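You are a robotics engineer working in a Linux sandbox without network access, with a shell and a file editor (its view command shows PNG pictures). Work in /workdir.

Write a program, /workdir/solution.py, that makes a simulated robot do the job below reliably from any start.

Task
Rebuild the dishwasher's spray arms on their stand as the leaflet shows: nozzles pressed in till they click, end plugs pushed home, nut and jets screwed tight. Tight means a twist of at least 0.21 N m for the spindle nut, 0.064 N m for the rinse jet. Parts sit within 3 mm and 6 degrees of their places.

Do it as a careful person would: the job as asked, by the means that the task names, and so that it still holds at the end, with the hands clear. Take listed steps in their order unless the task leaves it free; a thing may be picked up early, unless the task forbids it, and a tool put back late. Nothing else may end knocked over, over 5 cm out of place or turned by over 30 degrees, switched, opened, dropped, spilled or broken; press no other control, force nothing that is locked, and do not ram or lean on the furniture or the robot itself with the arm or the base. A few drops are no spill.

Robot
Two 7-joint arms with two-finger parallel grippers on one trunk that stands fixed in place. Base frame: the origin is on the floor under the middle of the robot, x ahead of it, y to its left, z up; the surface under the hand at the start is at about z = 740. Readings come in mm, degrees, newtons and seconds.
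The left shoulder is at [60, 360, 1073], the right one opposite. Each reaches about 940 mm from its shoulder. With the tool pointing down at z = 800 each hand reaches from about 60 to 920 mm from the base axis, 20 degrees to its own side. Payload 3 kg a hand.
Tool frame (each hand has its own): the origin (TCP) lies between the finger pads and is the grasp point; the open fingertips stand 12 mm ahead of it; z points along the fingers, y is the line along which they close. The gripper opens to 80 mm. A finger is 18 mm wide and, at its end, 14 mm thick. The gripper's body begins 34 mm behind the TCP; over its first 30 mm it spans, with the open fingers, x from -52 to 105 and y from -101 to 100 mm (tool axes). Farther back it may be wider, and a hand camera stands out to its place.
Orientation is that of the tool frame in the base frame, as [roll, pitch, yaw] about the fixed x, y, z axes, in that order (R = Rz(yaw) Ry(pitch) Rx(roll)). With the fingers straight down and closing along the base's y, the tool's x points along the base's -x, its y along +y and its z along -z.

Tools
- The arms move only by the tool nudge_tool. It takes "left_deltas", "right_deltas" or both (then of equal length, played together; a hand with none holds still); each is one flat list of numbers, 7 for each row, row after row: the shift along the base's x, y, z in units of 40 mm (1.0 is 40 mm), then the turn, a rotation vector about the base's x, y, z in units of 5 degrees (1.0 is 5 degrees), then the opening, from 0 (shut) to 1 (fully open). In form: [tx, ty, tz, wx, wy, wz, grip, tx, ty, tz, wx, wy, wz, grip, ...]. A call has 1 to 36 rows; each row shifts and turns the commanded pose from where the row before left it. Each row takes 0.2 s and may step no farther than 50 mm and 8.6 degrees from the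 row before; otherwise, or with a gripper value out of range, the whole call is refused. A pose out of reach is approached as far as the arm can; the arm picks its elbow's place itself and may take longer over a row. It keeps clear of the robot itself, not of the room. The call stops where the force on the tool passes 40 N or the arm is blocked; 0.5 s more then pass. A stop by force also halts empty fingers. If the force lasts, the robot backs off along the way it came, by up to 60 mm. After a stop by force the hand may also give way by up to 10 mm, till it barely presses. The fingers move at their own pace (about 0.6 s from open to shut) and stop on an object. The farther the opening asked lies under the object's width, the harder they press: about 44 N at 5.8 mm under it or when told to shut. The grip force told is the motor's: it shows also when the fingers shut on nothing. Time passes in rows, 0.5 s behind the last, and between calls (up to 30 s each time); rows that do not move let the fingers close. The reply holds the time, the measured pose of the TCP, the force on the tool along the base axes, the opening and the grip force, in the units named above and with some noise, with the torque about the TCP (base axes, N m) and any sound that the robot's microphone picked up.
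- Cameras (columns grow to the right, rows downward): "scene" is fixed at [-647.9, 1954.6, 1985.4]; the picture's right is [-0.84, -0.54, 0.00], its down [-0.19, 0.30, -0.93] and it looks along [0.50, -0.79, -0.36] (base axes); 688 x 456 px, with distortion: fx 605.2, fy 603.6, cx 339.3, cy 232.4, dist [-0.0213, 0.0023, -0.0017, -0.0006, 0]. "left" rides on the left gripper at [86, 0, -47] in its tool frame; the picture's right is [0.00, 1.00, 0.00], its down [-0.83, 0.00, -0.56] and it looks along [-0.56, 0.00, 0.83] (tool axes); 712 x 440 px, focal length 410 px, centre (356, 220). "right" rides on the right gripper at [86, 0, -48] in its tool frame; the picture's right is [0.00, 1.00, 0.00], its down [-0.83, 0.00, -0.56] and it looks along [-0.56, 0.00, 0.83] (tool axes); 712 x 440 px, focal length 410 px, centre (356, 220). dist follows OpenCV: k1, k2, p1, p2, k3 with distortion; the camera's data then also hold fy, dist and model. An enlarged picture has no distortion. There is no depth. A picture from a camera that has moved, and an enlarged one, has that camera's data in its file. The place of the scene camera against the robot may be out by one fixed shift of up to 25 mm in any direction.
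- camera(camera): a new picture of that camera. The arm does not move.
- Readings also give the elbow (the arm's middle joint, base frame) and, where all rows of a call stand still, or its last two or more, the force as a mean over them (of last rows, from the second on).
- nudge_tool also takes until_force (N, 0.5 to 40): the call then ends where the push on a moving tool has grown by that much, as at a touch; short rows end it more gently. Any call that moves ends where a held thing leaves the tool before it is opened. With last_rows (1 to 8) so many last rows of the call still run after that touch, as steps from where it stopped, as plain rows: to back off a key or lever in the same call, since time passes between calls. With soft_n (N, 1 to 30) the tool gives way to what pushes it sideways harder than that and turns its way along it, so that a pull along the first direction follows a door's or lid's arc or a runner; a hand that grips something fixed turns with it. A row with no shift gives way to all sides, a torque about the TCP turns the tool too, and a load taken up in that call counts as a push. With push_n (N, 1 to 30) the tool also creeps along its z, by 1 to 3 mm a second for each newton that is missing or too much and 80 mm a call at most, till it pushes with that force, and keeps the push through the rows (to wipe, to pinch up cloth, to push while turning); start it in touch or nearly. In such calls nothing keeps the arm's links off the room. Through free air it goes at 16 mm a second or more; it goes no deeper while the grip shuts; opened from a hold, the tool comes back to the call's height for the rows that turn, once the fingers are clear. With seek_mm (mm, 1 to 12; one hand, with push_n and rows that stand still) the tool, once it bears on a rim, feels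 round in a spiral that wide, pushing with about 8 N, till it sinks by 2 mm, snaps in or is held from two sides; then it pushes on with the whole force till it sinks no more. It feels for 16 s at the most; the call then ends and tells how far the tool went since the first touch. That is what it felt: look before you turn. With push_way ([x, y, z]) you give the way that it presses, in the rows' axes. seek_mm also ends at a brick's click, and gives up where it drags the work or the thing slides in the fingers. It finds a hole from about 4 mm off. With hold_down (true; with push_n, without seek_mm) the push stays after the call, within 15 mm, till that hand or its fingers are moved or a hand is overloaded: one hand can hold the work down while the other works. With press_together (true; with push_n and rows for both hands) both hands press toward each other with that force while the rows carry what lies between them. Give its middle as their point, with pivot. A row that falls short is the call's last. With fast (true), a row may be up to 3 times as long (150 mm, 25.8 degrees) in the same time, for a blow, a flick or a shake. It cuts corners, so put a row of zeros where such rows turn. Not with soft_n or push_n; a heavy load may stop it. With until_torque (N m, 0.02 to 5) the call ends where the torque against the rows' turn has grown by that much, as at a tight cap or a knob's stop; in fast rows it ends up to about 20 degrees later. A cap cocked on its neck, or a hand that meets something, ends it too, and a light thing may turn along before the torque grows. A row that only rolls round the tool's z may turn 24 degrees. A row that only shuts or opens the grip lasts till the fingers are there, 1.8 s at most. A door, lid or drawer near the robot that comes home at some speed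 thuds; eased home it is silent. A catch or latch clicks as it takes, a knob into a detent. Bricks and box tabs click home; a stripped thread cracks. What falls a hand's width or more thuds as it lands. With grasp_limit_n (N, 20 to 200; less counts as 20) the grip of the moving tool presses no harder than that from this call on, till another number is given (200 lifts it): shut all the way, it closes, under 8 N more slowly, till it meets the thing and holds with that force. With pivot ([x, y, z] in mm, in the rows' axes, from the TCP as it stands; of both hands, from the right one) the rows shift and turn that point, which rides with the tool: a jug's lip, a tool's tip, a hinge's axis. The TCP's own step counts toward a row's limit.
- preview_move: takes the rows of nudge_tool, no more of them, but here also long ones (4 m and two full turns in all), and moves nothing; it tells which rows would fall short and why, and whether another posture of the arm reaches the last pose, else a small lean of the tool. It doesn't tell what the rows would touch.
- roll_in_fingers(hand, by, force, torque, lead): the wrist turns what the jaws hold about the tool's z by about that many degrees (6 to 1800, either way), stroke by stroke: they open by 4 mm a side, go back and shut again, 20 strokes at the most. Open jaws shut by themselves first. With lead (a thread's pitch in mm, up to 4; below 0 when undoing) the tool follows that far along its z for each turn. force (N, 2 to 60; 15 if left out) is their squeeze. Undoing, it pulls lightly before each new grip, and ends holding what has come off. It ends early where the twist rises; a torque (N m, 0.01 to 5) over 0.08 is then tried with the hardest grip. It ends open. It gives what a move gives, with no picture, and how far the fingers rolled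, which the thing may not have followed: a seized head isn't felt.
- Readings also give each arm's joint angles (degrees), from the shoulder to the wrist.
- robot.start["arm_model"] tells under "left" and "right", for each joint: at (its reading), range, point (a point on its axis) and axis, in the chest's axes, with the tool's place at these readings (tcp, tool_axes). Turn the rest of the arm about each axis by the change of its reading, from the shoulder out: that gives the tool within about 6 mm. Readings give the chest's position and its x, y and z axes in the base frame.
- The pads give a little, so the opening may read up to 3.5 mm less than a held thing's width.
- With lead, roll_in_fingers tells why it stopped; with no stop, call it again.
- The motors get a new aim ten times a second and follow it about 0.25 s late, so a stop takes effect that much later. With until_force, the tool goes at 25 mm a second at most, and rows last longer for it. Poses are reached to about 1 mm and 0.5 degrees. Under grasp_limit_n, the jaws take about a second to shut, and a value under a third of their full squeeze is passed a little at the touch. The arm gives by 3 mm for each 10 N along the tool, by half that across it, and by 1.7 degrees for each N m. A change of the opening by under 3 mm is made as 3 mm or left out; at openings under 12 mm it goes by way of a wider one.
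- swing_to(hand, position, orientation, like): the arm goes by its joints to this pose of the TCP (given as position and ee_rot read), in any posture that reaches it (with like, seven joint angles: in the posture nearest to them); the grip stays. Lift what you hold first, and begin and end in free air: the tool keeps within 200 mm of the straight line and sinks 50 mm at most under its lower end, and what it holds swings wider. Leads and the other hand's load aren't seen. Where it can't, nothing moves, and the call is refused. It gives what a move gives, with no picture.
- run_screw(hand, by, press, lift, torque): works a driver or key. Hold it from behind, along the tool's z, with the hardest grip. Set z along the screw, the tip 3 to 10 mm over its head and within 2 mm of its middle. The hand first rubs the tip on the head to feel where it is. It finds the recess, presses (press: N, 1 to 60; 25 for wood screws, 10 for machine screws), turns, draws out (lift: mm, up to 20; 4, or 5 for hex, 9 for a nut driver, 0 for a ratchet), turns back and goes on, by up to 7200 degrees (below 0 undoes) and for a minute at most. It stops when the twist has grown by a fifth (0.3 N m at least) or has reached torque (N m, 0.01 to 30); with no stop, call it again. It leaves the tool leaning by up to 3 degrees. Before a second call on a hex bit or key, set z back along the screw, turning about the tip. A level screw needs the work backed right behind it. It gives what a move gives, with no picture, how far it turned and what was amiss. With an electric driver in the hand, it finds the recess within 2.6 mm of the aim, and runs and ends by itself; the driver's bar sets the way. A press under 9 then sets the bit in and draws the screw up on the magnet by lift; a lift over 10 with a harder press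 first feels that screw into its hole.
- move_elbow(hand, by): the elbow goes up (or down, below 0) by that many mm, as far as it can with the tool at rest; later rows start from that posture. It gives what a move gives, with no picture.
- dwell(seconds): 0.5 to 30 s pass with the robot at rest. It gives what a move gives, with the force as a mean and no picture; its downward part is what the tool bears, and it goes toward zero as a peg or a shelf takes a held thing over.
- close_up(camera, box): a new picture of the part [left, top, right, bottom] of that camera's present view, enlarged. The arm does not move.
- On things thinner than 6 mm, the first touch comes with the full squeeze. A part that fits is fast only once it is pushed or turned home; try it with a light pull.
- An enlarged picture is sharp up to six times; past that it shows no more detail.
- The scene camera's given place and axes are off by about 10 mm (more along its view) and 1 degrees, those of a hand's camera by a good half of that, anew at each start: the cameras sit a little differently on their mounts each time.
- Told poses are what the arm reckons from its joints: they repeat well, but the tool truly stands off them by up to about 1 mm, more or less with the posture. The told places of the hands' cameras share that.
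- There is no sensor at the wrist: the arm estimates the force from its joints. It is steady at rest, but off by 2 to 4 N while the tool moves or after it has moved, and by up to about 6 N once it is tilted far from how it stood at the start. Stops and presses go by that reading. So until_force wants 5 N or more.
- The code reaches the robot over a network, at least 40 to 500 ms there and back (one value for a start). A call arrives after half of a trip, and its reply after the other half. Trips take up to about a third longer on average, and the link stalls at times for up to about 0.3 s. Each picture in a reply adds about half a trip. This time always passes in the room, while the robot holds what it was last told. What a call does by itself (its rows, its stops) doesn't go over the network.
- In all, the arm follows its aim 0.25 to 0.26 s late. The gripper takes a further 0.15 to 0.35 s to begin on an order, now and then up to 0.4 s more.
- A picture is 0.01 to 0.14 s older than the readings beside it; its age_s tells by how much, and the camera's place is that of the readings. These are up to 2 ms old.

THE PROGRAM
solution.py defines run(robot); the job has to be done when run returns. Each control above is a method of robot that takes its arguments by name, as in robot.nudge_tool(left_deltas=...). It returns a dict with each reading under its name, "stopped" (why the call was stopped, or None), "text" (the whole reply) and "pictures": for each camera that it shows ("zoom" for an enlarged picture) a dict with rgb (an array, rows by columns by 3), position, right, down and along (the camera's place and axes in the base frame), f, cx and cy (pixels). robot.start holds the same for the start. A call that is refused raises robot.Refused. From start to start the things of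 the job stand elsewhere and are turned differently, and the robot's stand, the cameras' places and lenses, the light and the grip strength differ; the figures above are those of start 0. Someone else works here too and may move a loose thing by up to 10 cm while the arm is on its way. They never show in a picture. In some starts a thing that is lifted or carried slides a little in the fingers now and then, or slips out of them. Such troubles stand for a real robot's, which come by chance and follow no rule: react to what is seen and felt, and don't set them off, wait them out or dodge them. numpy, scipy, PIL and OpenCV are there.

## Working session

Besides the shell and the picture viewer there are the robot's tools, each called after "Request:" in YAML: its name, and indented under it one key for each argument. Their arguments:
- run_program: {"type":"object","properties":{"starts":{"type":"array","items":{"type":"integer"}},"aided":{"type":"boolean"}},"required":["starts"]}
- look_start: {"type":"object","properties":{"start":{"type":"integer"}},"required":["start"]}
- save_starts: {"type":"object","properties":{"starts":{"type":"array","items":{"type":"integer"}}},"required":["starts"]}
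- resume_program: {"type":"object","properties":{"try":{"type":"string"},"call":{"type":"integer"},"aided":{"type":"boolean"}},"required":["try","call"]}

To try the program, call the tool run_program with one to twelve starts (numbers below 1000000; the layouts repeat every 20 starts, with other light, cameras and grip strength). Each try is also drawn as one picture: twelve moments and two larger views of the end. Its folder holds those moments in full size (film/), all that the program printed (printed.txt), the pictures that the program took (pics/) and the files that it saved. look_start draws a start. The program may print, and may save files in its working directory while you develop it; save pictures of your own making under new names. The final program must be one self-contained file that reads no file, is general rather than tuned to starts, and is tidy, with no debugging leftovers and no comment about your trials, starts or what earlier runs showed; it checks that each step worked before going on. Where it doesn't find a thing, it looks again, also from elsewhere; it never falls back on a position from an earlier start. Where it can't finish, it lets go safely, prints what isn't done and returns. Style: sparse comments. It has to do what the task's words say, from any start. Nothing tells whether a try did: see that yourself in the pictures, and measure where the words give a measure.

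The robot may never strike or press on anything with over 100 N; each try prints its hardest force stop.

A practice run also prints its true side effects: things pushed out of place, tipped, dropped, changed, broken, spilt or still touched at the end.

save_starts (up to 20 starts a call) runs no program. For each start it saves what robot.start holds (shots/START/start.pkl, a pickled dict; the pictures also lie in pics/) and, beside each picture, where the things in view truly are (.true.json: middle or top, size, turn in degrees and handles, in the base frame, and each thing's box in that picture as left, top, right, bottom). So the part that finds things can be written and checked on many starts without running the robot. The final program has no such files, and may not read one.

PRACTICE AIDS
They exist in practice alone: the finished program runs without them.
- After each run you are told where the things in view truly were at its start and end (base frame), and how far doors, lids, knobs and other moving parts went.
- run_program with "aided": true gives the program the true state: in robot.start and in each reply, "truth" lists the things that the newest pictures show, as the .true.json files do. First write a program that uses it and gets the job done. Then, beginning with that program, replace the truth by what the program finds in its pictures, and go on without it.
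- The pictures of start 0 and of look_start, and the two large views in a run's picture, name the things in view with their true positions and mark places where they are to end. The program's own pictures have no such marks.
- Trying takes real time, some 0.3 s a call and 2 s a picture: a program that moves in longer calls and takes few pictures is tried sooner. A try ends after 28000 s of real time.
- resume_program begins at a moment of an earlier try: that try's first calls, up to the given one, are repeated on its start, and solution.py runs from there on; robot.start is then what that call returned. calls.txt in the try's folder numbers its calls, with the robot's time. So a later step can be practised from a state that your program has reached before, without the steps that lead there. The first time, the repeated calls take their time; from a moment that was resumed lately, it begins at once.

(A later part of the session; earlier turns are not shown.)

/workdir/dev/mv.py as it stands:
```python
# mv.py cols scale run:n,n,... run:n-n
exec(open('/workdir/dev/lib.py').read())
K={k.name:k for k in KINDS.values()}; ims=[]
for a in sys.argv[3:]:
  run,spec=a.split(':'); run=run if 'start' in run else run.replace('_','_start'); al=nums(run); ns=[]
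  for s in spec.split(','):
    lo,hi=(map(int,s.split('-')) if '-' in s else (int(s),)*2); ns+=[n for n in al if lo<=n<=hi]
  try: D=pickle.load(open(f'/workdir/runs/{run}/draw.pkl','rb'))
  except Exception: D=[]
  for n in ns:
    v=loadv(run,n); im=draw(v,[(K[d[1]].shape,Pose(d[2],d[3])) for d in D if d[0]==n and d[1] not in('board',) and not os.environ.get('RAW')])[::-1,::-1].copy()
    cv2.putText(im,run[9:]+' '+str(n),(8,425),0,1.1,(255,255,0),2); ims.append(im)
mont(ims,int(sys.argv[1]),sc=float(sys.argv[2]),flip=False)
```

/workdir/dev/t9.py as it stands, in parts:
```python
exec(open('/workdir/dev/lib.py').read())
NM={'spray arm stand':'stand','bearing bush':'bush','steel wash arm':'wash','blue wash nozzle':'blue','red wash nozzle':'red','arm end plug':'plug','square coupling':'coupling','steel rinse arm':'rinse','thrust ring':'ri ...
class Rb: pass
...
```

Request:
run_program:
  starts: [23,44,26,34,35,36,37,38,31,25,28,39]
  aided: true

```text
start 23: the program ran to its end; ended at 2159 s after 936 calls; force stops 0; side effects: none; picture: runs/035_start23/film.png
truly, at the start (base frame, mm): spray arm stand middle [484.0, 77.0, 793.0], turned 81.0 degrees; bearing bush middle [418.0, -165.0, 769.0], turned -99.0 degrees; steel wash arm middle [530.0, 418.0, 774.0], turned 1.0 degrees; square coupling middle [412.0, -232.0, 775.0], turned -99.0 degrees; steel rinse arm middle [510.0, -315.0, 768.0], turned -99.0 degrees; thrust ring middle [482.0, -176.0, 764.0], turned -99.0 degrees; arm end plug middle [591.0, 305.0, 775.0], turned -93.0 degrees; arm end plug middle [659.0, 306.0, 775.0], turned -93.0 degrees; spindle nut middle [562.0, -250.0, 768.0], turned -99.0 degrees; blue wash nozzle middle [421.0, 347.0, 763.0], turned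 -89.0 degrees; blue wash nozzle middle [518.0, 477.0, 748.0], turned -22.0 degrees; blue wash nozzle middle [476.0, 288.0, 763.0], turned -89.0 degrees; blue wash nozzle middle [531.0, 288.0, 763.0], turned -89.0 degrees; red wash nozzle middle [421.0, 287.0, 763.0], turned -89.0 degrees; red wash nozzle middle [362.0, 345.0, 748.0], turned -132.0 degrees; rinse jet middle [650.0, -204.0, 765.0], turned -99.0 degrees
truly, at the end (base frame, mm): spray arm stand middle [481.0, 69.0, 793.0], turned 81.0 degrees; steel wash arm middle [481.0, 69.0, 788.0], turned -99.0 degrees; square coupling middle [481.0, 69.0, 807.0], turned -99.0 degrees; steel rinse arm middle [481.0, 70.0, 820.0], turned 81.0 degrees; thrust ring middle [480.0, 69.0, 832.0], turned -95.0 degrees; arm end plug middle [507.0, 215.0, 749.0], turned -100.0 degrees; arm end plug middle [459.0, -74.0, 782.0], turned -100.0 degrees; spindle nut middle [481.0, 69.0, 844.0], turned -156.0 degrees; blue wash nozzle middle [469.0, -12.0, 795.0], turned -68.0 degrees; blue wash nozzle middle [488.0, 116.0, 796.0], turned -12.0 degrees; blue wash nozzle middle [474.0, 21.0, 795.0], turned -53.0 degrees; blue wash nozzle middle [493.0, 150.0, 795.0], turned -69.0 degrees; red wash nozzle middle [464.0, -46.0, 795.0], turned -23.0 degrees; red wash nozzle middle [499.0, 183.0, 795.0], turned 28.0 degrees; rinse jet middle [390.0, 85.0, 829.0], turned -127.0 degrees; rinse jet middle [572.0, 55.0, 829.0], turned -127.0 degrees

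start 44: the program ran to its end; ended at 3143 s after 1191 calls; force stops 0; side effects: none; picture: runs/035_start44/film.png
truly, at the start (base frame, mm): spray arm stand middle [635.0, 44.0, 793.0], turned 10.0 degrees; bearing bush middle [487.0, -214.0, 769.0], turned -99.0 degrees; steel wash arm middle [583.0, 375.0, 774.0], turned 0.0 degrees; square coupling middle [482.0, -281.0, 775.0], turned -99.0 degrees; steel rinse arm middle [581.0, -363.0, 768.0], turned -99.0 degrees; thrust ring middle [552.0, -224.0, 764.0], turned -99.0 degrees; arm end plug middle [643.0, 261.0, 775.0], turned -93.0 degrees; arm end plug middle [711.0, 262.0, 775.0], turned -93.0 degrees; spindle nut middle [631.0, -297.0, 768.0], turned -99.0 degrees; blue wash nozzle middle [473.0, 305.0, 763.0], turned -90.0 degrees; blue wash nozzle middle [499.0, 168.0, 748.0], turned -43.0 degrees; blue wash nozzle middle [528.0, 245.0, 763.0], turned -90.0 degrees; blue wash nozzle middle [543.0, 424.0, 748.0], turned 59.0 degrees; red wash nozzle middle [414.0, 234.0, 748.0], turned -142.0 degrees; red wash nozzle middle [583.0, 305.0, 763.0], turned -90.0 degrees; rinse jet middle [720.0, -250.0, 765.0], turned -99.0 degrees
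truly, at the end (base frame, mm): spray arm stand middle [634.0, 44.0, 793.0], turned 10.0 degrees; steel wash arm middle [635.0, 44.0, 788.0], turned 10.0 degrees; square coupling middle [634.0, 44.0, 807.0], turned -80.0 degrees; steel rinse arm middle [634.0, 44.0, 820.0], turned 10.0 degrees; thrust ring middle [634.0, 44.0, 832.0], turned -103.0 degrees; arm end plug middle [779.0, 71.0, 782.0], turned 13.0 degrees; arm end plug middle [492.0, 18.0, 782.0], turned -170.0 degrees; spindle nut middle [634.0, 44.0, 844.0], turned -123.0 degrees; blue wash nozzle middle [587.0, 36.0, 795.0], turned 177.0 degrees; blue wash nozzle middle [715.0, 59.0, 795.0], turned -109.0 degrees; blue wash nozzle middle [554.0, 30.0, 796.0], turned 31.0 degrees; blue wash nozzle middle [682.0, 53.0, 796.0], turned 72.0 degrees; red wash nozzle middle [520.0, 23.0, 795.0], turned -5.0 degrees; red wash nozzle middle [749.0, 65.0, 795.0], turned -95.0 degrees; rinse jet middle [650.0, -46.0, 829.0], turned -78.0 degrees; rinse jet middle [617.0, 135.0, 829.0], turned -76.0 degrees

start 26: the program ran to its end; ended at 1554 s after 715 calls; force stops 0; side effects: none; picture: runs/035_start26/film.png
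truly, at the start (base frame, mm): spray arm stand middle [595.0, -25.0, 793.0], turned 9.0 degrees; bearing bush middle [460.0, -265.0, 769.0], turned -84.0 degrees; steel wash arm middle [577.0, 450.0, 774.0], turned -3.0 degrees; square coupling middle [472.0, -331.0, 775.0], turned -84.0 degrees; steel rinse arm middle [588.0, -386.0, 768.0], turned -84.0 degrees; thrust ring middle [525.0, -259.0, 764.0], turned -84.0 degrees; arm end plug middle [631.0, 333.0, 775.0], turned -96.0 degrees; arm end plug middle [699.0, 330.0, 775.0], turned -96.0 degrees; spindle nut middle [621.0, -309.0, 768.0], turned -84.0 degrees; blue wash nozzle middle [464.0, 386.0, 763.0], turned -93.0 degrees; blue wash nozzle middle [519.0, 383.0, 763.0], turned -93.0 degrees; blue wash nozzle middle [516.0, 323.0, 763.0], turned -93.0 degrees; blue wash nozzle middle [571.0, 320.0, 763.0], turned -93.0 degrees; red wash nozzle middle [461.0, 326.0, 763.0], turned -93.0 degrees; red wash nozzle middle [402.0, 362.0, 748.0], turned 37.0 degrees; rinse jet middle [694.0, -241.0, 765.0], turned -84.0 degrees
truly, at the end (base frame, mm): spray arm stand middle [595.0, -26.0, 793.0], turned 9.0 degrees; steel wash arm middle [595.0, -25.0, 788.0], turned 8.0 degrees; steel rinse arm middle [595.0, -26.0, 820.0], turned 8.0 degrees; arm end plug middle [738.0, -5.0, 782.0], turned 8.0 degrees; arm end plug middle [451.0, -46.0, 782.0], turned -171.0 degrees; spindle nut middle [595.0, -26.0, 844.0], turned -113.0 degrees; blue wash nozzle middle [643.0, -18.0, 795.0], turned -84.0 degrees; blue wash nozzle middle [514.0, -37.0, 795.0], turned -98.0 degrees; blue wash nozzle middle [548.0, -32.0, 795.0], turned 126.0 degrees; blue wash nozzle middle [676.0, -14.0, 795.0], turned -99.0 degrees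; red wash nozzle middle [710.0, -9.0, 795.0], turned -54.0 degrees; red wash nozzle middle [480.0, -42.0, 796.0], turned -158.0 degrees; rinse jet middle [607.0, -117.0, 829.0], turned -79.0 degrees; rinse jet middle [582.0, 66.0, 829.0], turned -82.0 degrees

start 34: the program ran to its end; ended at 1453 s after 748 calls; force stops 0; side effects: none; picture: runs/035_start34/film.png
truly, at the start (base frame, mm): spray arm stand middle [638.0, 28.0, 793.0], turned -78.0 degrees; bearing bush middle [523.0, -276.0, 769.0], turned -77.0 degrees; steel wash arm middle [650.0, 401.0, 774.0], turned -5.0 degrees; square coupling middle [544.0, -340.0, 775.0], turned -77.0 degrees; steel rinse arm middle [666.0, -378.0, 768.0], turned -77.0 degrees; thrust ring middle [586.0, -260.0, 764.0], turned -77.0 degrees; arm end plug middle [699.0, 283.0, 775.0], turned -98.0 degrees; arm end plug middle [767.0, 277.0, 775.0], turned -98.0 degrees; spindle nut middle [688.0, -298.0, 768.0], turned -77.0 degrees; blue wash nozzle middle [534.0, 341.0, 763.0], turned -95.0 degrees; blue wash nozzle middle [589.0, 337.0, 763.0], turned -95.0 degrees; blue wash nozzle middle [583.0, 277.0, 763.0], turned -95.0 degrees; blue wash nozzle middle [638.0, 272.0, 763.0], turned -95.0 degrees; red wash nozzle middle [543.0, 213.0, 748.0], turned -46.0 degrees; red wash nozzle middle [644.0, 332.0, 763.0], turned -95.0 degrees; rinse jet middle [752.0, -221.0, 765.0], turned -77.0 degrees
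truly, at the end (base frame, mm): spray arm stand middle [638.0, 28.0, 793.0], turned -78.0 degrees; steel wash arm middle [638.0, 27.0, 788.0], turned -78.0 degrees; thrust ring middle [586.0, -260.0, 764.0], turned -77.0 degrees; arm end plug middle [699.0, 283.0, 775.0], turned 135.0 degrees; arm end plug middle [767.0, 277.0, 775.0], turned 135.0 degrees; blue wash nozzle middle [621.0, 107.0, 795.0], turned -114.0 degrees; blue wash nozzle middle [656.0, -53.0, 795.0], turned -128.0 degrees; blue wash nozzle middle [648.0, -20.0, 795.0], turned -97.0 degrees; blue wash nozzle middle [628.0, 74.0, 795.0], turned -97.0 degrees; red wash nozzle middle [535.0, 264.0, 769.0], turned -175.0 degrees; red wash nozzle middle [614.0, 141.0, 795.0], turned -111.0 degrees

start 35: the program ran to its end; ended at 1996 s after 818 calls; force stops 0; side effects: none; picture: runs/035_start35/film.png
truly, at the start (base frame, mm): spray arm stand middle [551.0, -64.0, 793.0], turned 11.0 degrees; bearing bush middle [446.0, -330.0, 769.0], turned -81.0 degrees; steel wash arm middle [572.0, 355.0, 774.0], turned 6.0 degrees; square coupling middle [461.0, -395.0, 775.0], turned -81.0 degrees; steel rinse arm middle [580.0, -444.0, 768.0], turned -81.0 degrees; thrust ring middle [510.0, -320.0, 764.0], turned -81.0 degrees; arm end plug middle [644.0, 248.0, 775.0], turned -88.0 degrees; arm end plug middle [711.0, 255.0, 775.0], turned -88.0 degrees; spindle nut middle [608.0, -366.0, 768.0], turned -81.0 degrees; blue wash nozzle middle [543.0, 397.0, 748.0], turned -100.0 degrees; blue wash nozzle middle [408.0, 280.0, 748.0], turned -28.0 degrees; blue wash nozzle middle [455.0, 132.0, 748.0], turned -61.0 degrees; blue wash nozzle middle [586.0, 225.0,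 763.0], turned -84.0 degrees; red wash nozzle middle [414.0, 224.0, 748.0], turned 52.0 degrees; red wash nozzle middle [579.0, 285.0, 763.0], turned -84.0 degrees; rinse jet middle [678.0, -294.0, 765.0], turned -81.0 degrees
truly, at the end (base frame, mm): spray arm stand middle [551.0, -64.0, 793.0], turned 11.0 degrees; steel wash arm middle [550.0, -64.0, 788.0], turned 11.0 degrees; square coupling middle [551.0, -65.0, 807.0], turned -79.0 degrees; steel rinse arm middle [551.0, -64.0, 820.0], turned 10.0 degrees; thrust ring middle [551.0, -65.0, 832.0], turned -115.0 degrees; arm end plug middle [692.0, -37.0, 782.0], turned 11.0 degrees; arm end plug middle [407.0, -92.0, 782.0], turned -169.0 degrees; spindle nut middle [551.0, -64.0, 844.0], turned -107.0 degrees; blue wash nozzle middle [631.0, -49.0, 795.0], turned 41.0 degrees; blue wash nozzle middle [470.0, -80.0, 795.0], turned -124.0 degrees; blue wash nozzle middle [598.0, -55.0, 795.0], turned -175.0 degrees; blue wash nozzle middle [503.0, -74.0, 795.0], turned -120.0 degrees; red wash nozzle middle [664.0, -43.0, 795.0], turned 14.0 degrees; red wash nozzle middle [437.0, -86.0, 795.0], turned 25.0 degrees; rinse jet middle [567.0, -155.0, 829.0], turned -79.0 degrees; rinse jet middle [535.0, 26.0, 829.0], turned -80.0 degrees

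start 36: the program ran to its end; ended at 1772 s after 827 calls; force stops 0; side effects: none; picture: runs/035_start36/film.png
truly, at the start (base frame, mm): spray arm stand middle [446.0, -14.0, 793.0], turned 15.0 degrees; bearing bush middle [341.0, -288.0, 769.0], turned -89.0 degrees; steel wash arm middle [482.0, 413.0, 774.0], turned -5.0 degrees; square coupling middle [348.0, -355.0, 775.0], turned -89.0 degrees; steel rinse arm middle [460.0, -418.0, 768.0], turned -89.0 degrees; thrust ring middle [406.0, -286.0, 764.0], turned -89.0 degrees; arm end plug middle [531.0, 294.0, 775.0], turned -98.0 degrees; arm end plug middle [599.0, 288.0, 775.0], turned -98.0 degrees; spindle nut middle [498.0, -344.0, 768.0], turned -89.0 degrees; blue wash nozzle middle [366.0, 353.0, 763.0], turned -95.0 degrees; blue wash nozzle middle [286.0, 284.0, 748.0], turned 135.0 degrees; blue wash nozzle middle [380.0, 186.0, 748.0], turned 41.0 degrees; blue wash nozzle middle [488.0, 211.0, 748.0], turned -127.0 degrees; red wash nozzle middle [361.0, 293.0, 763.0], turned -95.0 degrees; red wash nozzle middle [476.0, 343.0, 763.0], turned -95.0 degrees; rinse jet middle [576.0, -282.0, 765.0], turned -89.0 degrees
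truly, at the end (base frame, mm): spray arm stand middle [445.0, -14.0, 793.0], turned 15.0 degrees; steel wash arm middle [446.0, -14.0, 788.0], turned 15.0 degrees; square coupling middle [446.0, -14.0, 807.0], turned -75.0 degrees; steel rinse arm middle [445.0, -14.0, 820.0], turned 14.0 degrees; thrust ring middle [446.0, -13.0, 832.0], turned -84.0 degrees; arm end plug middle [306.0, -52.0, 782.0], turned -165.0 degrees; arm end plug middle [586.0, 24.0, 782.0], turned 16.0 degrees; spindle nut middle [445.0, -14.0, 844.0], turned -117.0 degrees; blue wash nozzle middle [367.0, -35.0, 795.0], turned -81.0 degrees; blue wash nozzle middle [492.0, -1.0, 796.0], turned -31.0 degrees; blue wash nozzle middle [525.0, 8.0, 796.0], turned 91.0 degrees; blue wash nozzle middle [399.0, -26.0, 796.0], turned -121.0 degrees; red wash nozzle middle [558.0, 17.0, 795.0], turned -96.0 degrees; red wash nozzle middle [334.0, -44.0, 795.0], turned -96.0 degrees; rinse jet middle [422.0, 75.0, 829.0], turned -73.0 degrees; rinse jet middle [468.0, -103.0, 829.0], turned -133.0 degrees

start 37: the program ran to its end; ended at 1661 s after 743 calls; force stops 0; side effects: none; picture: runs/035_start37/film.png
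truly, at the start (base frame, mm): spray arm stand middle [583.0, -65.0, 793.0], turned -21.0 degrees; bearing bush middle [473.0, -360.0, 769.0], turned -92.0 degrees; steel wash arm middle [567.0, 373.0, 774.0], turned -8.0 degrees; square coupling middle [476.0, -427.0, 775.0], turned -92.0 degrees; steel rinse arm middle [584.0, -496.0, 768.0], turned -92.0 degrees; thrust ring middle [538.0, -362.0, 764.0], turned -92.0 degrees; arm end plug middle [611.0, 252.0, 775.0], turned -102.0 degrees; arm end plug middle [679.0, 242.0, 775.0], turned -102.0 degrees; spindle nut middle [626.0, -425.0, 768.0], turned -92.0 degrees; blue wash nozzle middle [527.0, 175.0, 748.0], turned -124.0 degrees; blue wash nozzle middle [375.0, 224.0, 748.0], turned -164.0 degrees; blue wash nozzle middle [552.0, 420.0, 748.0], turned -124.0 degrees; blue wash nozzle middle [550.0, 244.0, 763.0], turned -98.0 degrees; red wash nozzle middle [495.0, 122.0, 748.0], turned -106.0 degrees; red wash nozzle middle [441.0, 259.0, 763.0], turned 123.0 degrees; rinse jet middle [708.0, -367.0, 765.0], turned -92.0 degrees
truly, at the end (base frame, mm): spray arm stand middle [582.0, -65.0, 793.0], turned -22.0 degrees; steel wash arm middle [583.0, -65.0, 788.0], turned -22.0 degrees; square coupling middle [583.0, -65.0, 807.0], turned -22.0 degrees; steel rinse arm middle [582.0, -65.0, 820.0], turned -22.0 degrees; thrust ring middle [583.0, -64.0, 832.0], turned -103.0 degrees; arm end plug middle [449.0, -11.0, 782.0], turned 158.0 degrees; arm end plug middle [717.0, -119.0, 782.0], turned -21.0 degrees; spindle nut middle [582.0, -65.0, 844.0], turned -112.0 degrees; blue wash nozzle middle [507.0, -34.0, 796.0], turned -155.0 degrees; blue wash nozzle middle [659.0, -95.0, 796.0],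 turned -80.0 degrees; blue wash nozzle middle [538.0, -47.0, 795.0], turned -107.0 degrees; red wash nozzle middle [475.0, -21.0, 795.0], turned -51.0 degrees; red wash nozzle middle [690.0, -108.0, 795.0], turned 115.0 degrees; rinse jet middle [617.0, 20.0, 829.0], turned -109.0 degrees; rinse jet middle [547.0, -150.0, 829.0], turned -112.0 degrees

start 38: the program ran to its end; ended at 1510 s after 737 calls; force stops 0; side effects: none; picture: runs/035_start38/film.png
truly, at the start (base frame, mm): spray arm stand middle [552.0, -31.0, 793.0], turned -107.0 degrees; bearing bush middle [423.0, -362.0, 769.0], turned -83.0 degrees; steel wash arm middle [564.0, 357.0, 774.0], turned -13.0 degrees; square coupling middle [436.0, -428.0, 775.0], turned -83.0 degrees; steel rinse arm middle [554.0, -480.0, 768.0], turned -83.0 degrees; thrust ring middle [487.0, -354.0, 764.0], turned -83.0 degrees; arm end plug middle [597.0, 232.0, 775.0], turned -106.0 degrees; arm end plug middle [663.0, 217.0, 775.0], turned -106.0 degrees; spindle nut middle [584.0, -402.0, 768.0], turned -83.0 degrees; blue wash nozzle middle [441.0, 313.0, 763.0], turned -103.0 degrees; blue wash nozzle middle [495.0, 301.0, 763.0], turned -103.0 degrees; blue wash nozzle middle [481.0, 242.0, 763.0], turned -103.0 degrees; blue wash nozzle middle [535.0, 230.0, 763.0], turned -103.0 degrees; red wash nozzle middle [379.0, 304.0, 748.0], turned 2.0 degrees; red wash nozzle middle [548.0, 289.0, 763.0], turned -103.0 degrees; rinse jet middle [656.0, -332.0, 765.0], turned -83.0 degrees
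truly, at the end (base frame, mm): spray arm stand middle [553.0, -31.0, 793.0], turned -107.0 degrees; steel wash arm middle [553.0, -31.0, 788.0], turned -107.0 degrees; steel rinse arm middle [553.0, -32.0, 820.0], turned -107.0 degrees; arm end plug middle [511.0, -169.0, 782.0], turned -107.0 degrees; arm end plug middle [594.0, 108.0, 782.0], turned 73.0 degrees; spindle nut middle [553.0, -31.0, 844.0], turned -105.0 degrees; blue wash nozzle middle [529.0, -109.0, 795.0], turned -120.0 degrees; blue wash nozzle middle [539.0, -77.0, 795.0], turned 165.0 degrees; blue wash nozzle middle [576.0, 48.0, 795.0], turned -105.0 degrees; blue wash nozzle middle [567.0, 15.0, 795.0], turned -105.0 degrees; red wash nozzle middle [586.0, 80.0, 795.0], turned -159.0 degrees; red wash nozzle middle [520.0, -142.0, 795.0], turned -105.0 degrees; rinse jet middle [465.0, -4.0, 829.0], turned -78.0 degrees; rinse jet middle [641.0, -59.0, 829.0], turned -77.0 degrees

start 31: the program ran to its end; ended at 1655 s after 760 calls; force stops 0; side effects: none; picture: runs/035_start31/film.png
truly, at the start (base frame, mm): spray arm stand middle [577.0, -27.0, 793.0], turned 29.0 degrees; steel wash arm middle [577.0, 423.0, 774.0], turned -7.0 degrees; steel rinse arm middle [503.0, -381.0, 768.0], turned -92.0 degrees; thrust ring middle [457.0, -247.0, 764.0], turned -92.0 degrees; arm end plug middle [623.0, 302.0, 775.0], turned -100.0 degrees; arm end plug middle [691.0, 294.0, 775.0], turned -100.0 degrees; spindle nut middle [545.0, -310.0, 768.0], turned -92.0 degrees; blue wash nozzle middle [460.0, 366.0, 763.0], turned -97.0 degrees; blue wash nozzle middle [543.0, 173.0, 748.0], turned -166.0 degrees; blue wash nozzle middle [391.0, 351.0, 748.0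], turned -166.0 degrees; blue wash nozzle middle [562.0, 294.0, 763.0], turned -97.0 degrees; red wash nozzle middle [452.0, 307.0, 763.0], turned -97.0 degrees; red wash nozzle middle [395.0, 252.0, 748.0], turned -89.0 degrees; rinse jet middle [627.0, -252.0, 765.0], turned -92.0 degrees; rinse jet middle [625.0, -312.0, 765.0], turned -92.0 degrees; grey nozzle board middle [568.0, 348.0, 750.0], turned -97.0 degrees
truly, at the end (base frame, mm): spray arm stand middle [576.0, -27.0, 793.0], turned 29.0 degrees; steel wash arm middle [577.0, -27.0, 788.0], turned 29.0 degrees; square coupling middle [577.0, -28.0, 807.0], turned -61.0 degrees; steel rinse arm middle [577.0, -27.0, 820.0], turned -151.0 degrees; arm end plug middle [704.0, 43.0, 782.0], turned 29.0 degrees; arm end plug middle [450.0, -97.0, 782.0], turned -152.0 degrees; spindle nut middle [576.0, -27.0, 844.0], turned -118.0 degrees; blue wash nozzle middle [619.0, -4.0, 795.0], turned 43.0 degrees; blue wash nozzle middle [649.0, 12.0, 796.0], turned 170.0 degrees; red wash nozzle middle [678.0, 29.0, 795.0], turned -70.0 degrees; rinse jet middle [621.0, -108.0, 829.0], turned -120.0 degrees

start 25: the program ran to its end; ended at 2190 s after 920 calls; force stops 0; side effects: none; picture: runs/035_start25/film.png
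truly, at the start (base frame, mm): spray arm stand middle [685.0, -92.0, 793.0], turned -111.0 degrees; bearing bush middle [541.0, -321.0, 769.0], turned -99.0 degrees; steel wash arm middle [656.0, 302.0, 774.0], turned -3.0 degrees; square coupling middle [535.0, -388.0, 775.0], turned -99.0 degrees; steel rinse arm middle [634.0, -470.0, 768.0], turned -99.0 degrees; thrust ring middle [605.0, -331.0, 764.0], turned -99.0 degrees; arm end plug middle [711.0, 186.0, 775.0], turned -96.0 degrees; arm end plug middle [779.0, 183.0, 775.0], turned -96.0 degrees; spindle nut middle [685.0, -404.0, 768.0], turned -99.0 degrees; blue wash nozzle middle [543.0, 238.0, 763.0], turned -93.0 degrees; blue wash nozzle middle [598.0, 235.0, 763.0], turned -93.0 degrees; blue wash nozzle middle [505.0, 110.0, 748.0], turned 146.0 degrees; blue wash nozzle middle [650.0, 173.0, 763.0], turned -93.0 degrees; red wash nozzle middle [475.0, 227.0, 748.0], turned 75.0 degrees; red wash nozzle middle [620.0, 376.0, 748.0], turned 27.0 degrees; rinse jet middle [773.0, -358.0, 765.0], turned -99.0 degrees
truly, at the end (base frame, mm): spray arm stand middle [685.0, -92.0, 793.0], turned -111.0 degrees; steel wash arm middle [684.0, -92.0, 788.0], turned -111.0 degrees; steel rinse arm middle [685.0, -93.0, 820.0], turned -111.0 degrees; arm end plug middle [632.0, -227.0, 782.0], turned -113.0 degrees; arm end plug middle [737.0, 43.0, 782.0], turned 68.0 degrees; spindle nut middle [685.0, -92.0, 844.0], turned 132.0 degrees; blue wash nozzle middle [655.0, -168.0, 795.0], turned -114.0 degrees; blue wash nozzle middle [702.0, -47.0, 795.0], turned -115.0 degrees; blue wash nozzle middle [714.0, -15.0, 795.0], turned 62.0 degrees; blue wash nozzle middle [667.0, -136.0, 795.0],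 turned -65.0 degrees; red wash nozzle middle [726.0, 16.0, 795.0], turned 27.0 degrees; red wash nozzle middle [642.0, -200.0, 795.0], turned 143.0 degrees; rinse jet middle [599.0, -60.0, 829.0], turned -81.0 degrees

start 28: the program ran to its end; ended at 1619 s after 779 calls; force stops 0; side effects: none; picture: runs/035_start28/film.png
truly, at the start (base frame, mm): spray arm stand middle [626.0, 66.0, 793.0], turned -165.0 degrees; bearing bush middle [504.0, -250.0, 769.0], turned -73.0 degrees; steel wash arm middle [645.0, 475.0, 774.0], turned 0.0 degrees; square coupling middle [529.0, -313.0, 775.0], turned -73.0 degrees; steel rinse arm middle [653.0, -343.0, 768.0], turned -73.0 degrees; thrust ring middle [566.0, -231.0, 764.0], turned -73.0 degrees; arm end plug middle [705.0, 361.0, 775.0], turned -94.0 degrees; arm end plug middle [773.0, 361.0, 775.0], turned -94.0 degrees; spindle nut middle [670.0, -261.0, 768.0], turned -73.0 degrees; blue wash nozzle middle [472.0, 344.0, 748.0], turned -80.0 degrees; blue wash nozzle middle [467.0, 369.0, 748.0], turned 151.0 degrees; blue wash nozzle middle [561.0, 527.0, 748.0], turned -84.0 degrees; blue wash nozzle middle [683.0, 280.0, 748.0], turned -14.0 degrees; red wash nozzle middle [514.0, 279.0, 748.0], turned -89.0 degrees; red wash nozzle middle [645.0, 405.0, 763.0], turned -90.0 degrees; rinse jet middle [728.0, -180.0, 765.0], turned -73.0 degrees
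truly, at the end (base frame, mm): spray arm stand middle [625.0, 66.0, 793.0], turned -165.0 degrees; steel wash arm middle [625.0, 67.0, 788.0], turned 15.0 degrees; square coupling middle [625.0, 67.0, 807.0], turned -76.0 degrees; steel rinse arm middle [626.0, 66.0, 820.0], turned 14.0 degrees; thrust ring middle [624.0, 66.0, 832.0], turned -74.0 degrees; arm end plug middle [485.0, 30.0, 782.0], turned -166.0 degrees; arm end plug middle [766.0, 104.0, 782.0], turned 16.0 degrees; spindle nut middle [625.0, 66.0, 844.0], turned -91.0 degrees; blue wash nozzle middle [546.0, 46.0, 795.0], turned -90.0 degrees; blue wash nozzle middle [705.0, 87.0, 796.0], turned -76.0 degrees; blue wash nozzle middle [579.0, 55.0, 795.0], turned -124.0 degrees; red wash nozzle middle [737.0, 96.0, 795.0], turned 150.0 degrees; red wash nozzle middle [513.0, 38.0, 795.0], turned -105.0 degrees; rinse jet middle [649.0, -23.0, 829.0], turned -75.0 degrees; rinse jet middle [603.0, 155.0, 829.0], turned -71.0 degrees

start 39: the program ran to its end; ended at 2014 s after 813 calls; force stops 0; side effects: none; picture: runs/035_start39/film.png
truly, at the start (base frame, mm): spray arm stand middle [487.0, -52.0, 793.0], turned 17.0 degrees; bearing bush middle [402.0, -374.0, 769.0], turned -100.0 degrees; steel wash arm middle [495.0, 275.0, 774.0], turned 0.0 degrees; square coupling middle [395.0, -441.0, 775.0], turned -100.0 degrees; steel rinse arm middle [492.0, -525.0, 768.0], turned -100.0 degrees; thrust ring middle [466.0, -386.0, 764.0], turned -100.0 degrees; arm end plug middle [555.0, 161.0, 775.0], turned -94.0 degrees; arm end plug middle [623.0, 161.0, 775.0], turned -94.0 degrees; spindle nut middle [544.0, -460.0, 768.0], turned -100.0 degrees;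 blue wash nozzle middle [328.0, 140.0, 748.0], turned 145.0 degrees; blue wash nozzle middle [523.0, 326.0, 748.0], turned -110.0 degrees; blue wash nozzle middle [482.0, 54.0, 748.0], turned 76.0 degrees; blue wash nozzle middle [495.0, 145.0, 763.0], turned -90.0 degrees; red wash nozzle middle [338.0, 77.0, 748.0], turned -58.0 degrees; red wash nozzle middle [428.0, 318.0, 748.0], turned 91.0 degrees; rinse jet middle [633.0, -415.0, 765.0], turned -100.0 degrees
truly, at the end (base frame, mm): spray arm stand middle [487.0, -51.0, 793.0], turned 17.0 degrees; steel wash arm middle [487.0, -51.0, 788.0], turned 17.0 degrees; square coupling middle [487.0, -51.0, 807.0], turned -74.0 degrees; steel rinse arm middle [487.0, -51.0, 820.0], turned 17.0 degrees; thrust ring middle [487.0, -51.0, 832.0], turned -99.0 degrees; arm end plug middle [625.0, -9.0, 782.0], turned 17.0 degrees; arm end plug middle [348.0, -92.0, 782.0], turned -163.0 degrees; spindle nut middle [487.0, -51.0, 844.0], turned -130.0 degrees; blue wash nozzle middle [565.0, -27.0, 796.0], turned 65.0 degrees; blue wash nozzle middle [408.0, -74.0, 796.0], turned -57.0 degrees; blue wash nozzle middle [533.0, -37.0, 795.0], turned -147.0 degrees; blue wash nozzle middle [441.0, -65.0, 795.0], turned 167.0 degrees; red wash nozzle middle [598.0, -17.0, 795.0], turned 63.0 degrees; red wash nozzle middle [376.0, -84.0, 795.0], turned 148.0 degrees; rinse jet middle [513.0, -140.0, 829.0], turned -129.0 degrees; rinse jet middle [460.0, 37.0, 829.0], turned -132.0 degrees
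```

```bash
cd /workdir; grep -a "TROUBLE\|UNDONE\|CONTORTED\|REFUSED" runs/035_start*/log.txt | sed 's/runs.035_start//; s/.log.txt//; s/(stopped in row.*held thing left.*/SLIP/' | cut -c1-120
```

```text
23:[486 930s] TROUBLE the left arm did not get through SLIP
23:[614 1225s] TROUBLE the rinse arm did not go on
23:[634 1262s] TROUBLE the right arm did not get through SLIP
23:[651 1293s] TROUBLE the right arm did not get through SLIP
23:[847 1917s] TROUBLE the end plug is not in its place
23:[883 1978s] TROUBLE found no way to take the end plug
23:[884 1988s] TROUBLE found no way to take the end plug
23:[889 1997s] TROUBLE found no way to take the end plug
23:[894 2014s] TROUBLE found no way to take the end plug
23:[899 2031s] TROUBLE found no way to take the end plug
23:[904 2048s] TROUBLE found no way to take the end plug
23:[909 2064s] TROUBLE found no way to take the end plug
23:[914 2081s] TROUBLE found no way to take the end plug
23:[919 2097s] TROUBLE found no way to take the end plug
23:[924 2113s] TROUBLE found no way to take the end plug
23:[929 2130s] TROUBLE found no way to take the end plug
23:[934 2146s] TROUBLE found no way to take the end plug
23:[936 2159s] UNDONE ['end plug']
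25:[313 659s] TROUBLE the red nozzle missed its hole
25:[677 1412s] TROUBLE the right arm did not get through SLIP
25:[739 1553s] TROUBLE the spindle nut did not go on
25:[920 2190s] UNDONE []
26:[715 1554s] UNDONE []
28:[474 857s] TROUBLE the grasp on the end plug leaves no room at its place
28:[779 1619s] UNDONE []
31:[760 1655s] UNDONE []
34:[289 474s] TROUBLE the red nozzle missed its hole
34:[334 584s] TROUBLE found no free grasp on the red nozzle
34:[392 694s] TROUBLE found no free grasp on the red nozzle
34:[427 768s] TROUBLE found no free grasp on the red nozzle
34:[462 844s] TROUBLE found no free grasp on the red nozzle
34:[497 921s] TROUBLE found no free grasp on the red nozzle
34:[525 984s] CONTORTED [-59.8 -17.1  67.9 130.4  14.9  72.2 -12.8]
34:[533 997s] TROUBLE found no free grasp on the red nozzle
34:[569 1073s] TROUBLE found no free grasp on the red nozzle
34:[604 1148s] TROUBLE found no free grasp on the red nozzle
34:[638 1218s] TROUBLE found no free grasp on the red nozzle
34:[649 1244s] CONTORTED [-99.1  17.5 113.3 130.9 -15.   72.2  12.6]
34:[675 1296s] TROUBLE found no free grasp on the red nozzle
34:[711 1372s] TROUBLE found no free grasp on the red nozzle
34:[746 1443s] TROUBLE found no free grasp on the red nozzle
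34:[748 1453s] UNDONE ['red nozzle', 'end plug', 'end plug', 'square coupling', 'rinse arm', 'thrust ring', 'spindle nut
35:[358 784s] TROUBLE the left arm did not get through SLIP
35:[818 1996s] UNDONE []
36:[227 451s] TROUBLE the fingers did not close on the blue nozzle
36:[827 1772s] UNDONE []
37:[743 1661s] UNDONE []
38:[417 727s] TROUBLE the grasp on the end plug leaves no room at its place
38:[737 1510s] UNDONE []
39:[238 539s] CONTORTED [ 68.7  43.1 -52.6 128.   52.4  32.8  37.9]
39:[813 2014s] UNDONE []
44:[210 424s] TROUBLE the left arm did not get through SLIP
44:[830 1863s] TROUBLE the end plug is not in its place
44:[846 1908s] TROUBLE found no way to take the end plug
44:[847 1917s] TROUBLE found no way to take the end plug
44:[852 1927s] TROUBLE found no way to take the end plug
44:[863 1970s] TROUBLE found no way to take the end plug
44:[932 2218s] TROUBLE found no way to take the end plug
44:[937 2244s] TROUBLE found no way to take the end plug
44:[1004 2471s] TROUBLE found no way to take the end plug
44:[1059 2645s] TROUBLE found no way to take the end plug
44:[1064 2683s] TROUBLE found no way to take the end plug
44:[1129 2909s] TROUBLE found no way to take the end plug
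44:[1184 3089s] TROUBLE found no way to take the end plug
44:[1189 3126s] TROUBLE found no way to take the end plug
44:[1191 3143s] UNDONE ['end plug']
```

```bash
cd /workdir; F='hyp\|preview\|  \. \|None$\|TRUTH'; W=170 dev/lg 035_start23 490 | grep -av "$F" | grep -a "plug\|advance\|over\|mouth" | head -14;  echo ...; W=170 dev/lg 035_start23 815 | grep -av "$F" | head -34; grep -a "TRUTH" runs/035_start23/log.txt | grep -a plug | sed "s/'spray arm stand'//; s/'steel wash arm'//; s/'arm end plug'/P/g" | cut -c1-220
```

```text
[518 977s] mouth 518 stand [-0.31  0.   -0.17] 0.75
[523 986s] over [-0.12  0.17  0.25 -0.41 -0.03 -0.15] [ 1.6 -1.2  0. ]
[524 988s] advance 29 7 False 28.3 [-0.1 -1.7  0.7] False
[525 990s] advance 14 7 False 14.2 [ 1.5 -1.8  0.5] False
[526 992s] advance -5 7 True 3.2 [ 1.5 -1.4  1.9] False
[530 1010s] advance -5 7 True 2.3 [ 0.8 -1.9  0.8] False
[535 1022s] advance -5 7 True 2.4 [ 0.8 -1.6  0.6] False
[540 1041s] advance -5 7 True 2.3 [-0.9 -1.1  1. ] False
[552 1064s] mouth 552 stand [-0.33  0.01 -0.25] 0.74
[557 1073s] over [-0.52 -0.52  0.09 -0.03 -0.19  0.13] [ 0.5 -1.  -1.8]
[558 1075s] advance 29 7 False 29.7 [-0.1 -0.3  1.5] False
[559 1077s] advance 14 7 False 14.4 [ 0.3 -0.7  1.7] False
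[560 1080s] advance -5 7 True 3.0 [-0.8  0.8  3.6] False
[564 1100s] advance -5 7 True 2.4 [-0.8 -1.4  2.1] False
...
[815 1794s] sight 815 stand [-0.29 -0.05  0.   -0.   -0.    0.06] 0.65
[815 1794s] sight 815 rinse arm [ 0.93 -0.53 -0.08 -0.   -0.    0.57] 0.8
[816 1794s] mouth 816 rinse arm [ 0.15  0.22 -0.18] 0.84
[818 1799s] over [ 0.01 -0.08 -0.29 -0.29  0.09  0.05] [ 0.  -0.4  1.4]
[819 1801s] advance -3 6 True 3.6 [ 1.  -2.1  2.3] False
[821 1864s] sight 821 rinse arm [ 0.24 -0.11 -0.13  0.    0.   -0.28] 0.59
[822 1864s] inspect 822 rinse jet [-0.01 -0.09  0.09  0.03  0.04 19.87] 0.1 0.87
[822 1864s] rolled 0.0 3.6080938160794176 0.08931382378045782
[824 1885s] sight 824 rinse arm [-0.6  -0.27 -0.11 -0.   -0.    0.21] 0.71
[825 1885s] inspect 825 rinse jet [ 0.07 -0.01  0.1  -0.05 -0.12 42.79] 0.1 0.85
[825 1885s] rolled 0.11 0.08931382378045782 0.0984176411561748
[827 1888s] sight 827 rinse arm [ 0.47  0.19  0.04  0.    0.   -0.09] 0.81
[828 1888s] inspect 828 rinse jet [-0.04 -0.24  0.02  0.04 -0.07  0.19] 0.0 0.83
[833 1902s] sight 833 stand [ 0.05  0.6  -0.05 -0.    0.    0.08] 0.79
[834 1902s] sight 834 wash arm [ 0.6  -0.37  0.01 -0.   -0.    0.41] 0.68
[835 1902s] inspect 835 end plug [ 0.11 -0.09  0.09 -0.36  0.01  0.12] -0.1 0.36
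[837 1905s] sight 837 stand [ 0.17  0.34 -0.    0.   -0.   -0.03] 0.81
[838 1905s] sight 838 wash arm [ 0.07  0.14  0.03 -0.   -0.    0.09] 0.66
[839 1905s] inspect 839 end plug [-0.24 -0.08 -0.1  -0.2   0.04  0.29] -0.1 0.25
[841 1910s] sight 841 stand [ 0.54 -0.72  0.    0.   -0.    0.29] 0.74
[842 1910s] sight 842 wash arm [-0.4   0.58  0.01  0.    0.   -0.36] 0.67
[843 1910s] inspect 843 end plug [ 0.09 -0.53  0.03 -0.    0.04  0.84] -0.5 0.18
[845 1917s] sight 845 stand [-0.31  0.77  0.03  0.    0.   -0.26] 0.83
[846 1917s] sight 846 wash arm [ 0.49 -0.69  0.04 -0.   -0.    0.34] 0.69
[847 1917s] inspect 847 end plug [-0.04 -0.57  0.04 -0.18  0.17  0.01] -0.6 0.33
[847 1917s] TROUBLE the end plug is not in its place
[853 1933s] sight 853 stand [ 0.26 -0.5   0.03  0.   -0.   -0.11] 0.79
[854 1933s] sight 854 wash arm [-0.17 -0.25 -0.02  0.    0.   -0.1 ] 0.77
[855 1933s] inspect 855 end plug [-0.49 -2.36 -0.16  0.31  0.3  -0.33] 2.4 0.5
[855 1933s] plan end plug right 1.1 final [456.48 -90.73 782.1 ] [81.  7.] [456.84 -88.35 782.1 ] [81.  7.] [-3.87  0.    2.47] 36 7.0
[859 1940s] sight 859 stand [-0.43 -0.15  0.05  0.   -0.   -0.07] 0.86
[859 1940s] sight 859 wash arm [-0.07 -0.03  0.01 -0.    0.    0.06] 0.78
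[865 1950s] grip end plug 35.5 36 [-0.44 -0.12 -0.24  0.12  0.08 -0.08]
[866 1952s] advance 1 6 False 1.9 [ 2.8 -1.7  0.9] False
[103 214s] TRUTH [(, [484.0, 77.0, 793.0], 81.0, 0), (, [484.0, 78.0, 788.0], -99.0, 0), ('steel rinse arm', [510.0, -315.0, 768.0], -99.0, 0), (P, [591.0, 305.0, 775.0], 166.0, 90), (P, [659.0, 306.0, 775.0], 166.0, 90)
[389 756s] TRUTH [(, [483.0, 74.0, 793.0], 81.0, 0), (, [482.0, 72.0, 788.0], -99.0, 0), (P, [505.0, 223.0, 781.0], 81.0, 171), (P, [659.0, 306.0, 775.0], 152.0, 90)]
[443 856s] TRUTH [(, [483.0, 74.0, 793.0], 81.0, 0), (, [483.0, 76.0, 788.0], -99.0, 0), (P, [505.0, 227.0, 781.0], 81.0, 172), (P, [462.0, -67.0, 783.0], -99.0, 177)]
[686 1356s] TRUTH [(, [481.0, 69.0, 793.0], 81.0, 0), (, [481.0, 69.0, 788.0], -99.0, 0), ('steel rinse arm', [480.0, 70.0, 820.0], 81.0, 0), (P, [507.0, 215.0, 749.0], -100.0, 13), (P, [458.0, -75.0, 782.0], -99.0, 176)
[872 1958s] TRUTH [(, [481.0, 69.0, 793.0], 81.0, 0), (, [481.0, 69.0, 788.0], -99.0, 0), (P, [507.0, 215.0, 749.0], -100.0, 13), (P, [459.0, -74.0, 782.0], -100.0, 177)]
```

```bash
cd /workdir; F='hyp\|preview\|  \. \|None$\|TRUTH'; W=170 dev/lg 035_start44 800 | grep -av "$F" | head -30; grep -a "TRUTH" runs/035_start44/log.txt | grep -a plug | sed "s/'spray arm stand'//; s/'steel wash arm'//; s/'arm end plug'/P/g" | cut -c1-220; echo; W=170 dev/lg 035_start34 272 | grep -av "$F" | head -36
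```

```text
[800 1819s] sight 800 stand [-0.27  1.19 -0.09 -0.    0.    0.49] 0.79
[800 1819s] sight 800 wash arm [ 0.09 -0.09  0.    0.    0.   -0.09] 0.81
[807 1831s] grip end plug 35.3 36 [-0.06 -0.06 -0.26  0.01 -0.07  0.1 ]
[808 1832s] advance 1 6 False 1.0 [-0.9  0.7  0.4] False
[809 1834s] advance -10 11 True -1.0 [-2.3  1.5  0.2] False
[813 1839s] sight 813 wash arm [-0.44  0.16 -0.03 -0.   -0.    0.02] 0.94
[814 1839s] inspect 814 end plug [-1.94 -0.25  0.01  0.24 -0.72  0.19] 2.0 0.71
[816 1845s] sight 816 stand [ 0.07  0.28 -0.06 -0.   -0.   -0.22] 0.75
[817 1845s] sight 817 wash arm [ 0.97  0.32  0.03 -0.   -0.    0.18] 0.77
[818 1845s] inspect 818 end plug [ 1.63  0.45 -0.05 -0.02 -0.03 -0.87] 1.7 0.34
[820 1850s] sight 820 stand [ 0.28  0.07  0.   -0.    0.    0.15] 0.77
[821 1850s] sight 821 wash arm [-0.14 -0.23  0.01  0.    0.   -0.21] 0.74
[822 1850s] inspect 822 end plug [ 2.01  0.34  0.27 -0.22  0.19  1.88] 2.0 0.28
[824 1856s] sight 824 stand [-0.13  0.13  0.02 -0.    0.   -0.09] 0.83
[825 1856s] sight 825 wash arm [ 0.02 -0.18  0.01 -0.   -0.    0.09] 0.72
[826 1856s] inspect 826 end plug [ 1.74  0.22  0.02  0.18  0.11 -1.08] 1.8 0.41
[828 1863s] sight 828 stand [-0.26 -0.36 -0.04 -0.    0.   -0.03] 0.77
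[829 1863s] sight 829 wash arm [ 0.25  0.23  0.03 -0.   -0.    0.16] 0.78
[830 1863s] inspect 830 end plug [ 1.85  0.52 -0.15 -0.05 -0.09 -0.3 ] 1.9 0.4
[830 1863s] TROUBLE the end plug is not in its place
[834 1873s] sight 834 stand [ 0.26  0.33 -0.01 -0.   -0.    0.05] 0.76
[835 1873s] sight 835 wash arm [-0.26 -0.11 -0.01  0.    0.   -0.18] 0.74
[836 1873s] inspect 836 end plug [ 2.51  0.11 -0.01  0.02  0.38  1.18] 2.5 0.35
[840 1884s] found end plug [784.8  80.7 758. ] z[ 0.07 -1.    0.  ] yaw 4.0 0.58
[840 1884s] plan end plug left 80.4 RELAY [784.79  80.73 758.  ] [-2. -0.] [580.   255.   778.05] [58. -0.] [ 2.51 11.05 15.1 ] 31 7.0
[844 1902s] sight 844 end plug [ 7.5  -7.71 -0.    0.    0.   12.59] 0.37
[846 1908s] found end plug [780.3  51.6 740. ] z[0. 0. 1.] yaw 20.2 0.62
[846 1908s] TROUBLE found no way to take the end plug
[847 1917s] TROUBLE found no way to take the end plug
[852 1927s] found end plug [780.9  72.5 740. ] z[0. 0. 1.] yaw 5.9 0.54
[117 250s] TRUTH [(, [635.0, 44.0, 793.0], 10.0, 0), (, [634.0, 45.0, 788.0], 10.0, 0), ('steel rinse arm', [581.0, -363.0, 768.0], -99.0, 0), (P, [643.0, 261.0, 775.0], 156.0, 90), (P, [711.0, 262.0, 775.0], 156.0, 90)]
[450 895s] TRUTH [(, [635.0, 44.0, 793.0], 10.0, 0), (, [636.0, 45.0, 788.0], 10.0, 0), (P, [643.0, 261.0, 775.0], 152.0, 90), (P, [494.0, 20.0, 782.0], -170.0, 177)]
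[505 1003s] TRUTH [(, [635.0, 44.0, 793.0], 10.0, 0), (, [633.0, 44.0, 788.0], 10.0, 0), (P, [775.0, 70.0, 783.0], 10.0, 177), (P, [490.0, 19.0, 783.0], -170.0, 177)]
[656 1282s] TRUTH [(, [635.0, 45.0, 793.0], 10.0, 0), (, [635.0, 44.0, 788.0], 11.0, 0), ('steel rinse arm', [634.0, 44.0, 820.0], 10.0, 0), (P, [779.0, 72.0, 782.0], 13.0, 176), (P, [492.0, 18.0, 783.0], -169.0, 177)]
[814 1839s] TRUTH [(, [634.0, 44.0, 793.0], 10.0, 0), (, [635.0, 44.0, 788.0], 10.0, 0), (P, [779.0, 71.0, 782.0], 13.0, 176), (P, [492.0, 18.0, 782.0], -170.0, 177)]

[273 450s] grip red nozzle 15.5 17.0 [ 0.77 -0.22  0.68  0.24  0.32 -0.3 ]
[276 458s] sight 276 stand [-2.29 -1.57  0.02  0.    0.    0.26] 0.64
[278 459s] load 278 red nozzle [-0.12  0.08 -0.16 -0.    0.   -0.  ] 0.64 15.5
[279 459s] sight 279 stand [ 0.32  0.44  0.03 -0.   -0.   -0.18] 0.67
[279 459s] sight 279 wash arm [ 0.31  0.95  0.02  0.    0.   -0.15] 0.57
[280 459s] mouth 280 wash arm [-0.63 -0.46 -0.42] 0.84
[285 468s] over [-0.13  0.29 -0.78 -0.25  0.32 -0.05] [-1.2 -2.1  1.2]
[286 470s] advance 1 8 True 6.7 [-1.4 -1.   1.8] False
[287 472s] advance -9 24 True 3.6 [-1.9 -0.1  2.7] False
[288 472s] entered 288 [ 0.09  0.42  7.01 -0.16 -0.22 -0.  ] 0.67
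[289 474s] TROUBLE the red nozzle missed its hole
[294 489s] laid [-0.33  0.78  0.58 -0.28  0.21  0.25] [-1.6  3.7  2. ]
[298 498s] plan red nozzle left 6.3 final [537.77 265.67 768.37] [-37.  45.] [613.93 141.09 792.17] [-138.  -45.] [-6.05  0.   15.08] 17.0 7.0
[302 505s] sight 302 board [ 0.02 -0.01 -0.03  0.    0.    0.  ] 0.81
[302 505s] sight 302 red nozzle [-2.78  2.25 -0.   -0.   -0.    9.58] 0.32
[304 510s] sight 304 board [-0.24 -0.38  0.04  0.    0.   -0.08] 0.8
[304 510s] sight 304 red nozzle [ 0.08 -0.45 -0.    0.    0.    0.  ] 0.5
[304 510s] sight 304 end plug [-0.84 -0.38 -0.    0.    0.    2.47] 0.72
[304 510s] sight 304 end plug [-2.73 -1.2  -0.    0.    0.    0.22] 0.67
[304 510s] found red nozzle [533.1 267.  768.5] z[ 0.69 -0.72  0.  ] yaw -46.0 0.68
[304 510s] plan red nozzle left 6.5 final [533.06 267.05 768.5 ] [-46.  45.] [613.93 141.09 792.17] [-138.  -45.] [-6.89  0.   12.39] 17.0 7.0
[308 520s] sight 308 board [ 0.21  0.19 -0.04  0.    0.    0.07] 0.79
[308 520s] sight 308 red nozzle [   7.83   -0.27   -0.      0.     -0.   -106.68] 0.42
[310 524s] sight 310 board [-0.36 -0.04  0.04  0.    0.   -0.05] 0.8
[310 524s] sight 310 red nozzle [-0.03 -0.51 -0.    0.    0.    0.  ] 0.51
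[310 524s] sight 310 end plug [-0.7   0.19 -0.    0.    0.    0.28] 0.72
[310 524s] found red nozzle [541.  266.5 768.5] z[-0.84 -0.54  0.  ] yaw -147.5 0.67
[310 524s] plan red nozzle right 7.9 final [540.96 266.49 768.5 ] [ 32. -38.] [661.01 -86.08 791.34] [-48.  53.] [ 7.24  0.   14.21] 17.0 7.0
[312 534s] plan red nozzle right 11.3 final [540.96 266.49 768.5 ] [-148.   38.] [613.93 141.09 792.17] [132. -53.] [-6.21  0.   13.42] 17.0 7.0
[312 534s] plan red nozzle left 8.0 RELAY [540.96 266.49 768.5 ] [32.  8.] [775.   90.  748.5] [-90.   8.] [-7.09  0.    4.57] 17.0 7.0
[318 552s] sight 318 board [ 0.32  0.29 -0.    0.    0.    0.07] 0.44
[318 552s] sight 318 red nozzle [-10.84  -2.11  -0.01  -0.    -0.   138.9 ] 0.41
[320 556s] sight 320 board [-0.13  0.03  0.04  0.    0.   -0.08] 0.81
[320 556s] sight 320 red nozzle [-0.02  0.61 -0.    0.    0.    0.  ] 0.49
[320 556s] sight 320 end plug [ 0.53  0.26 -0.    0.    0.    0.27] 0.74
[320 556s] sight 320 end plug [-0.08  0.3  -0.    0.    0.    0.02] 0.56
```

```bash
cd /workdir; python3 dev/mv.py 4 0.6 035_44:450,505,814,818,822,826,830,836 035_23:389,443 035_34:288,302,304,308,310,318
```

```text
(no output)
```

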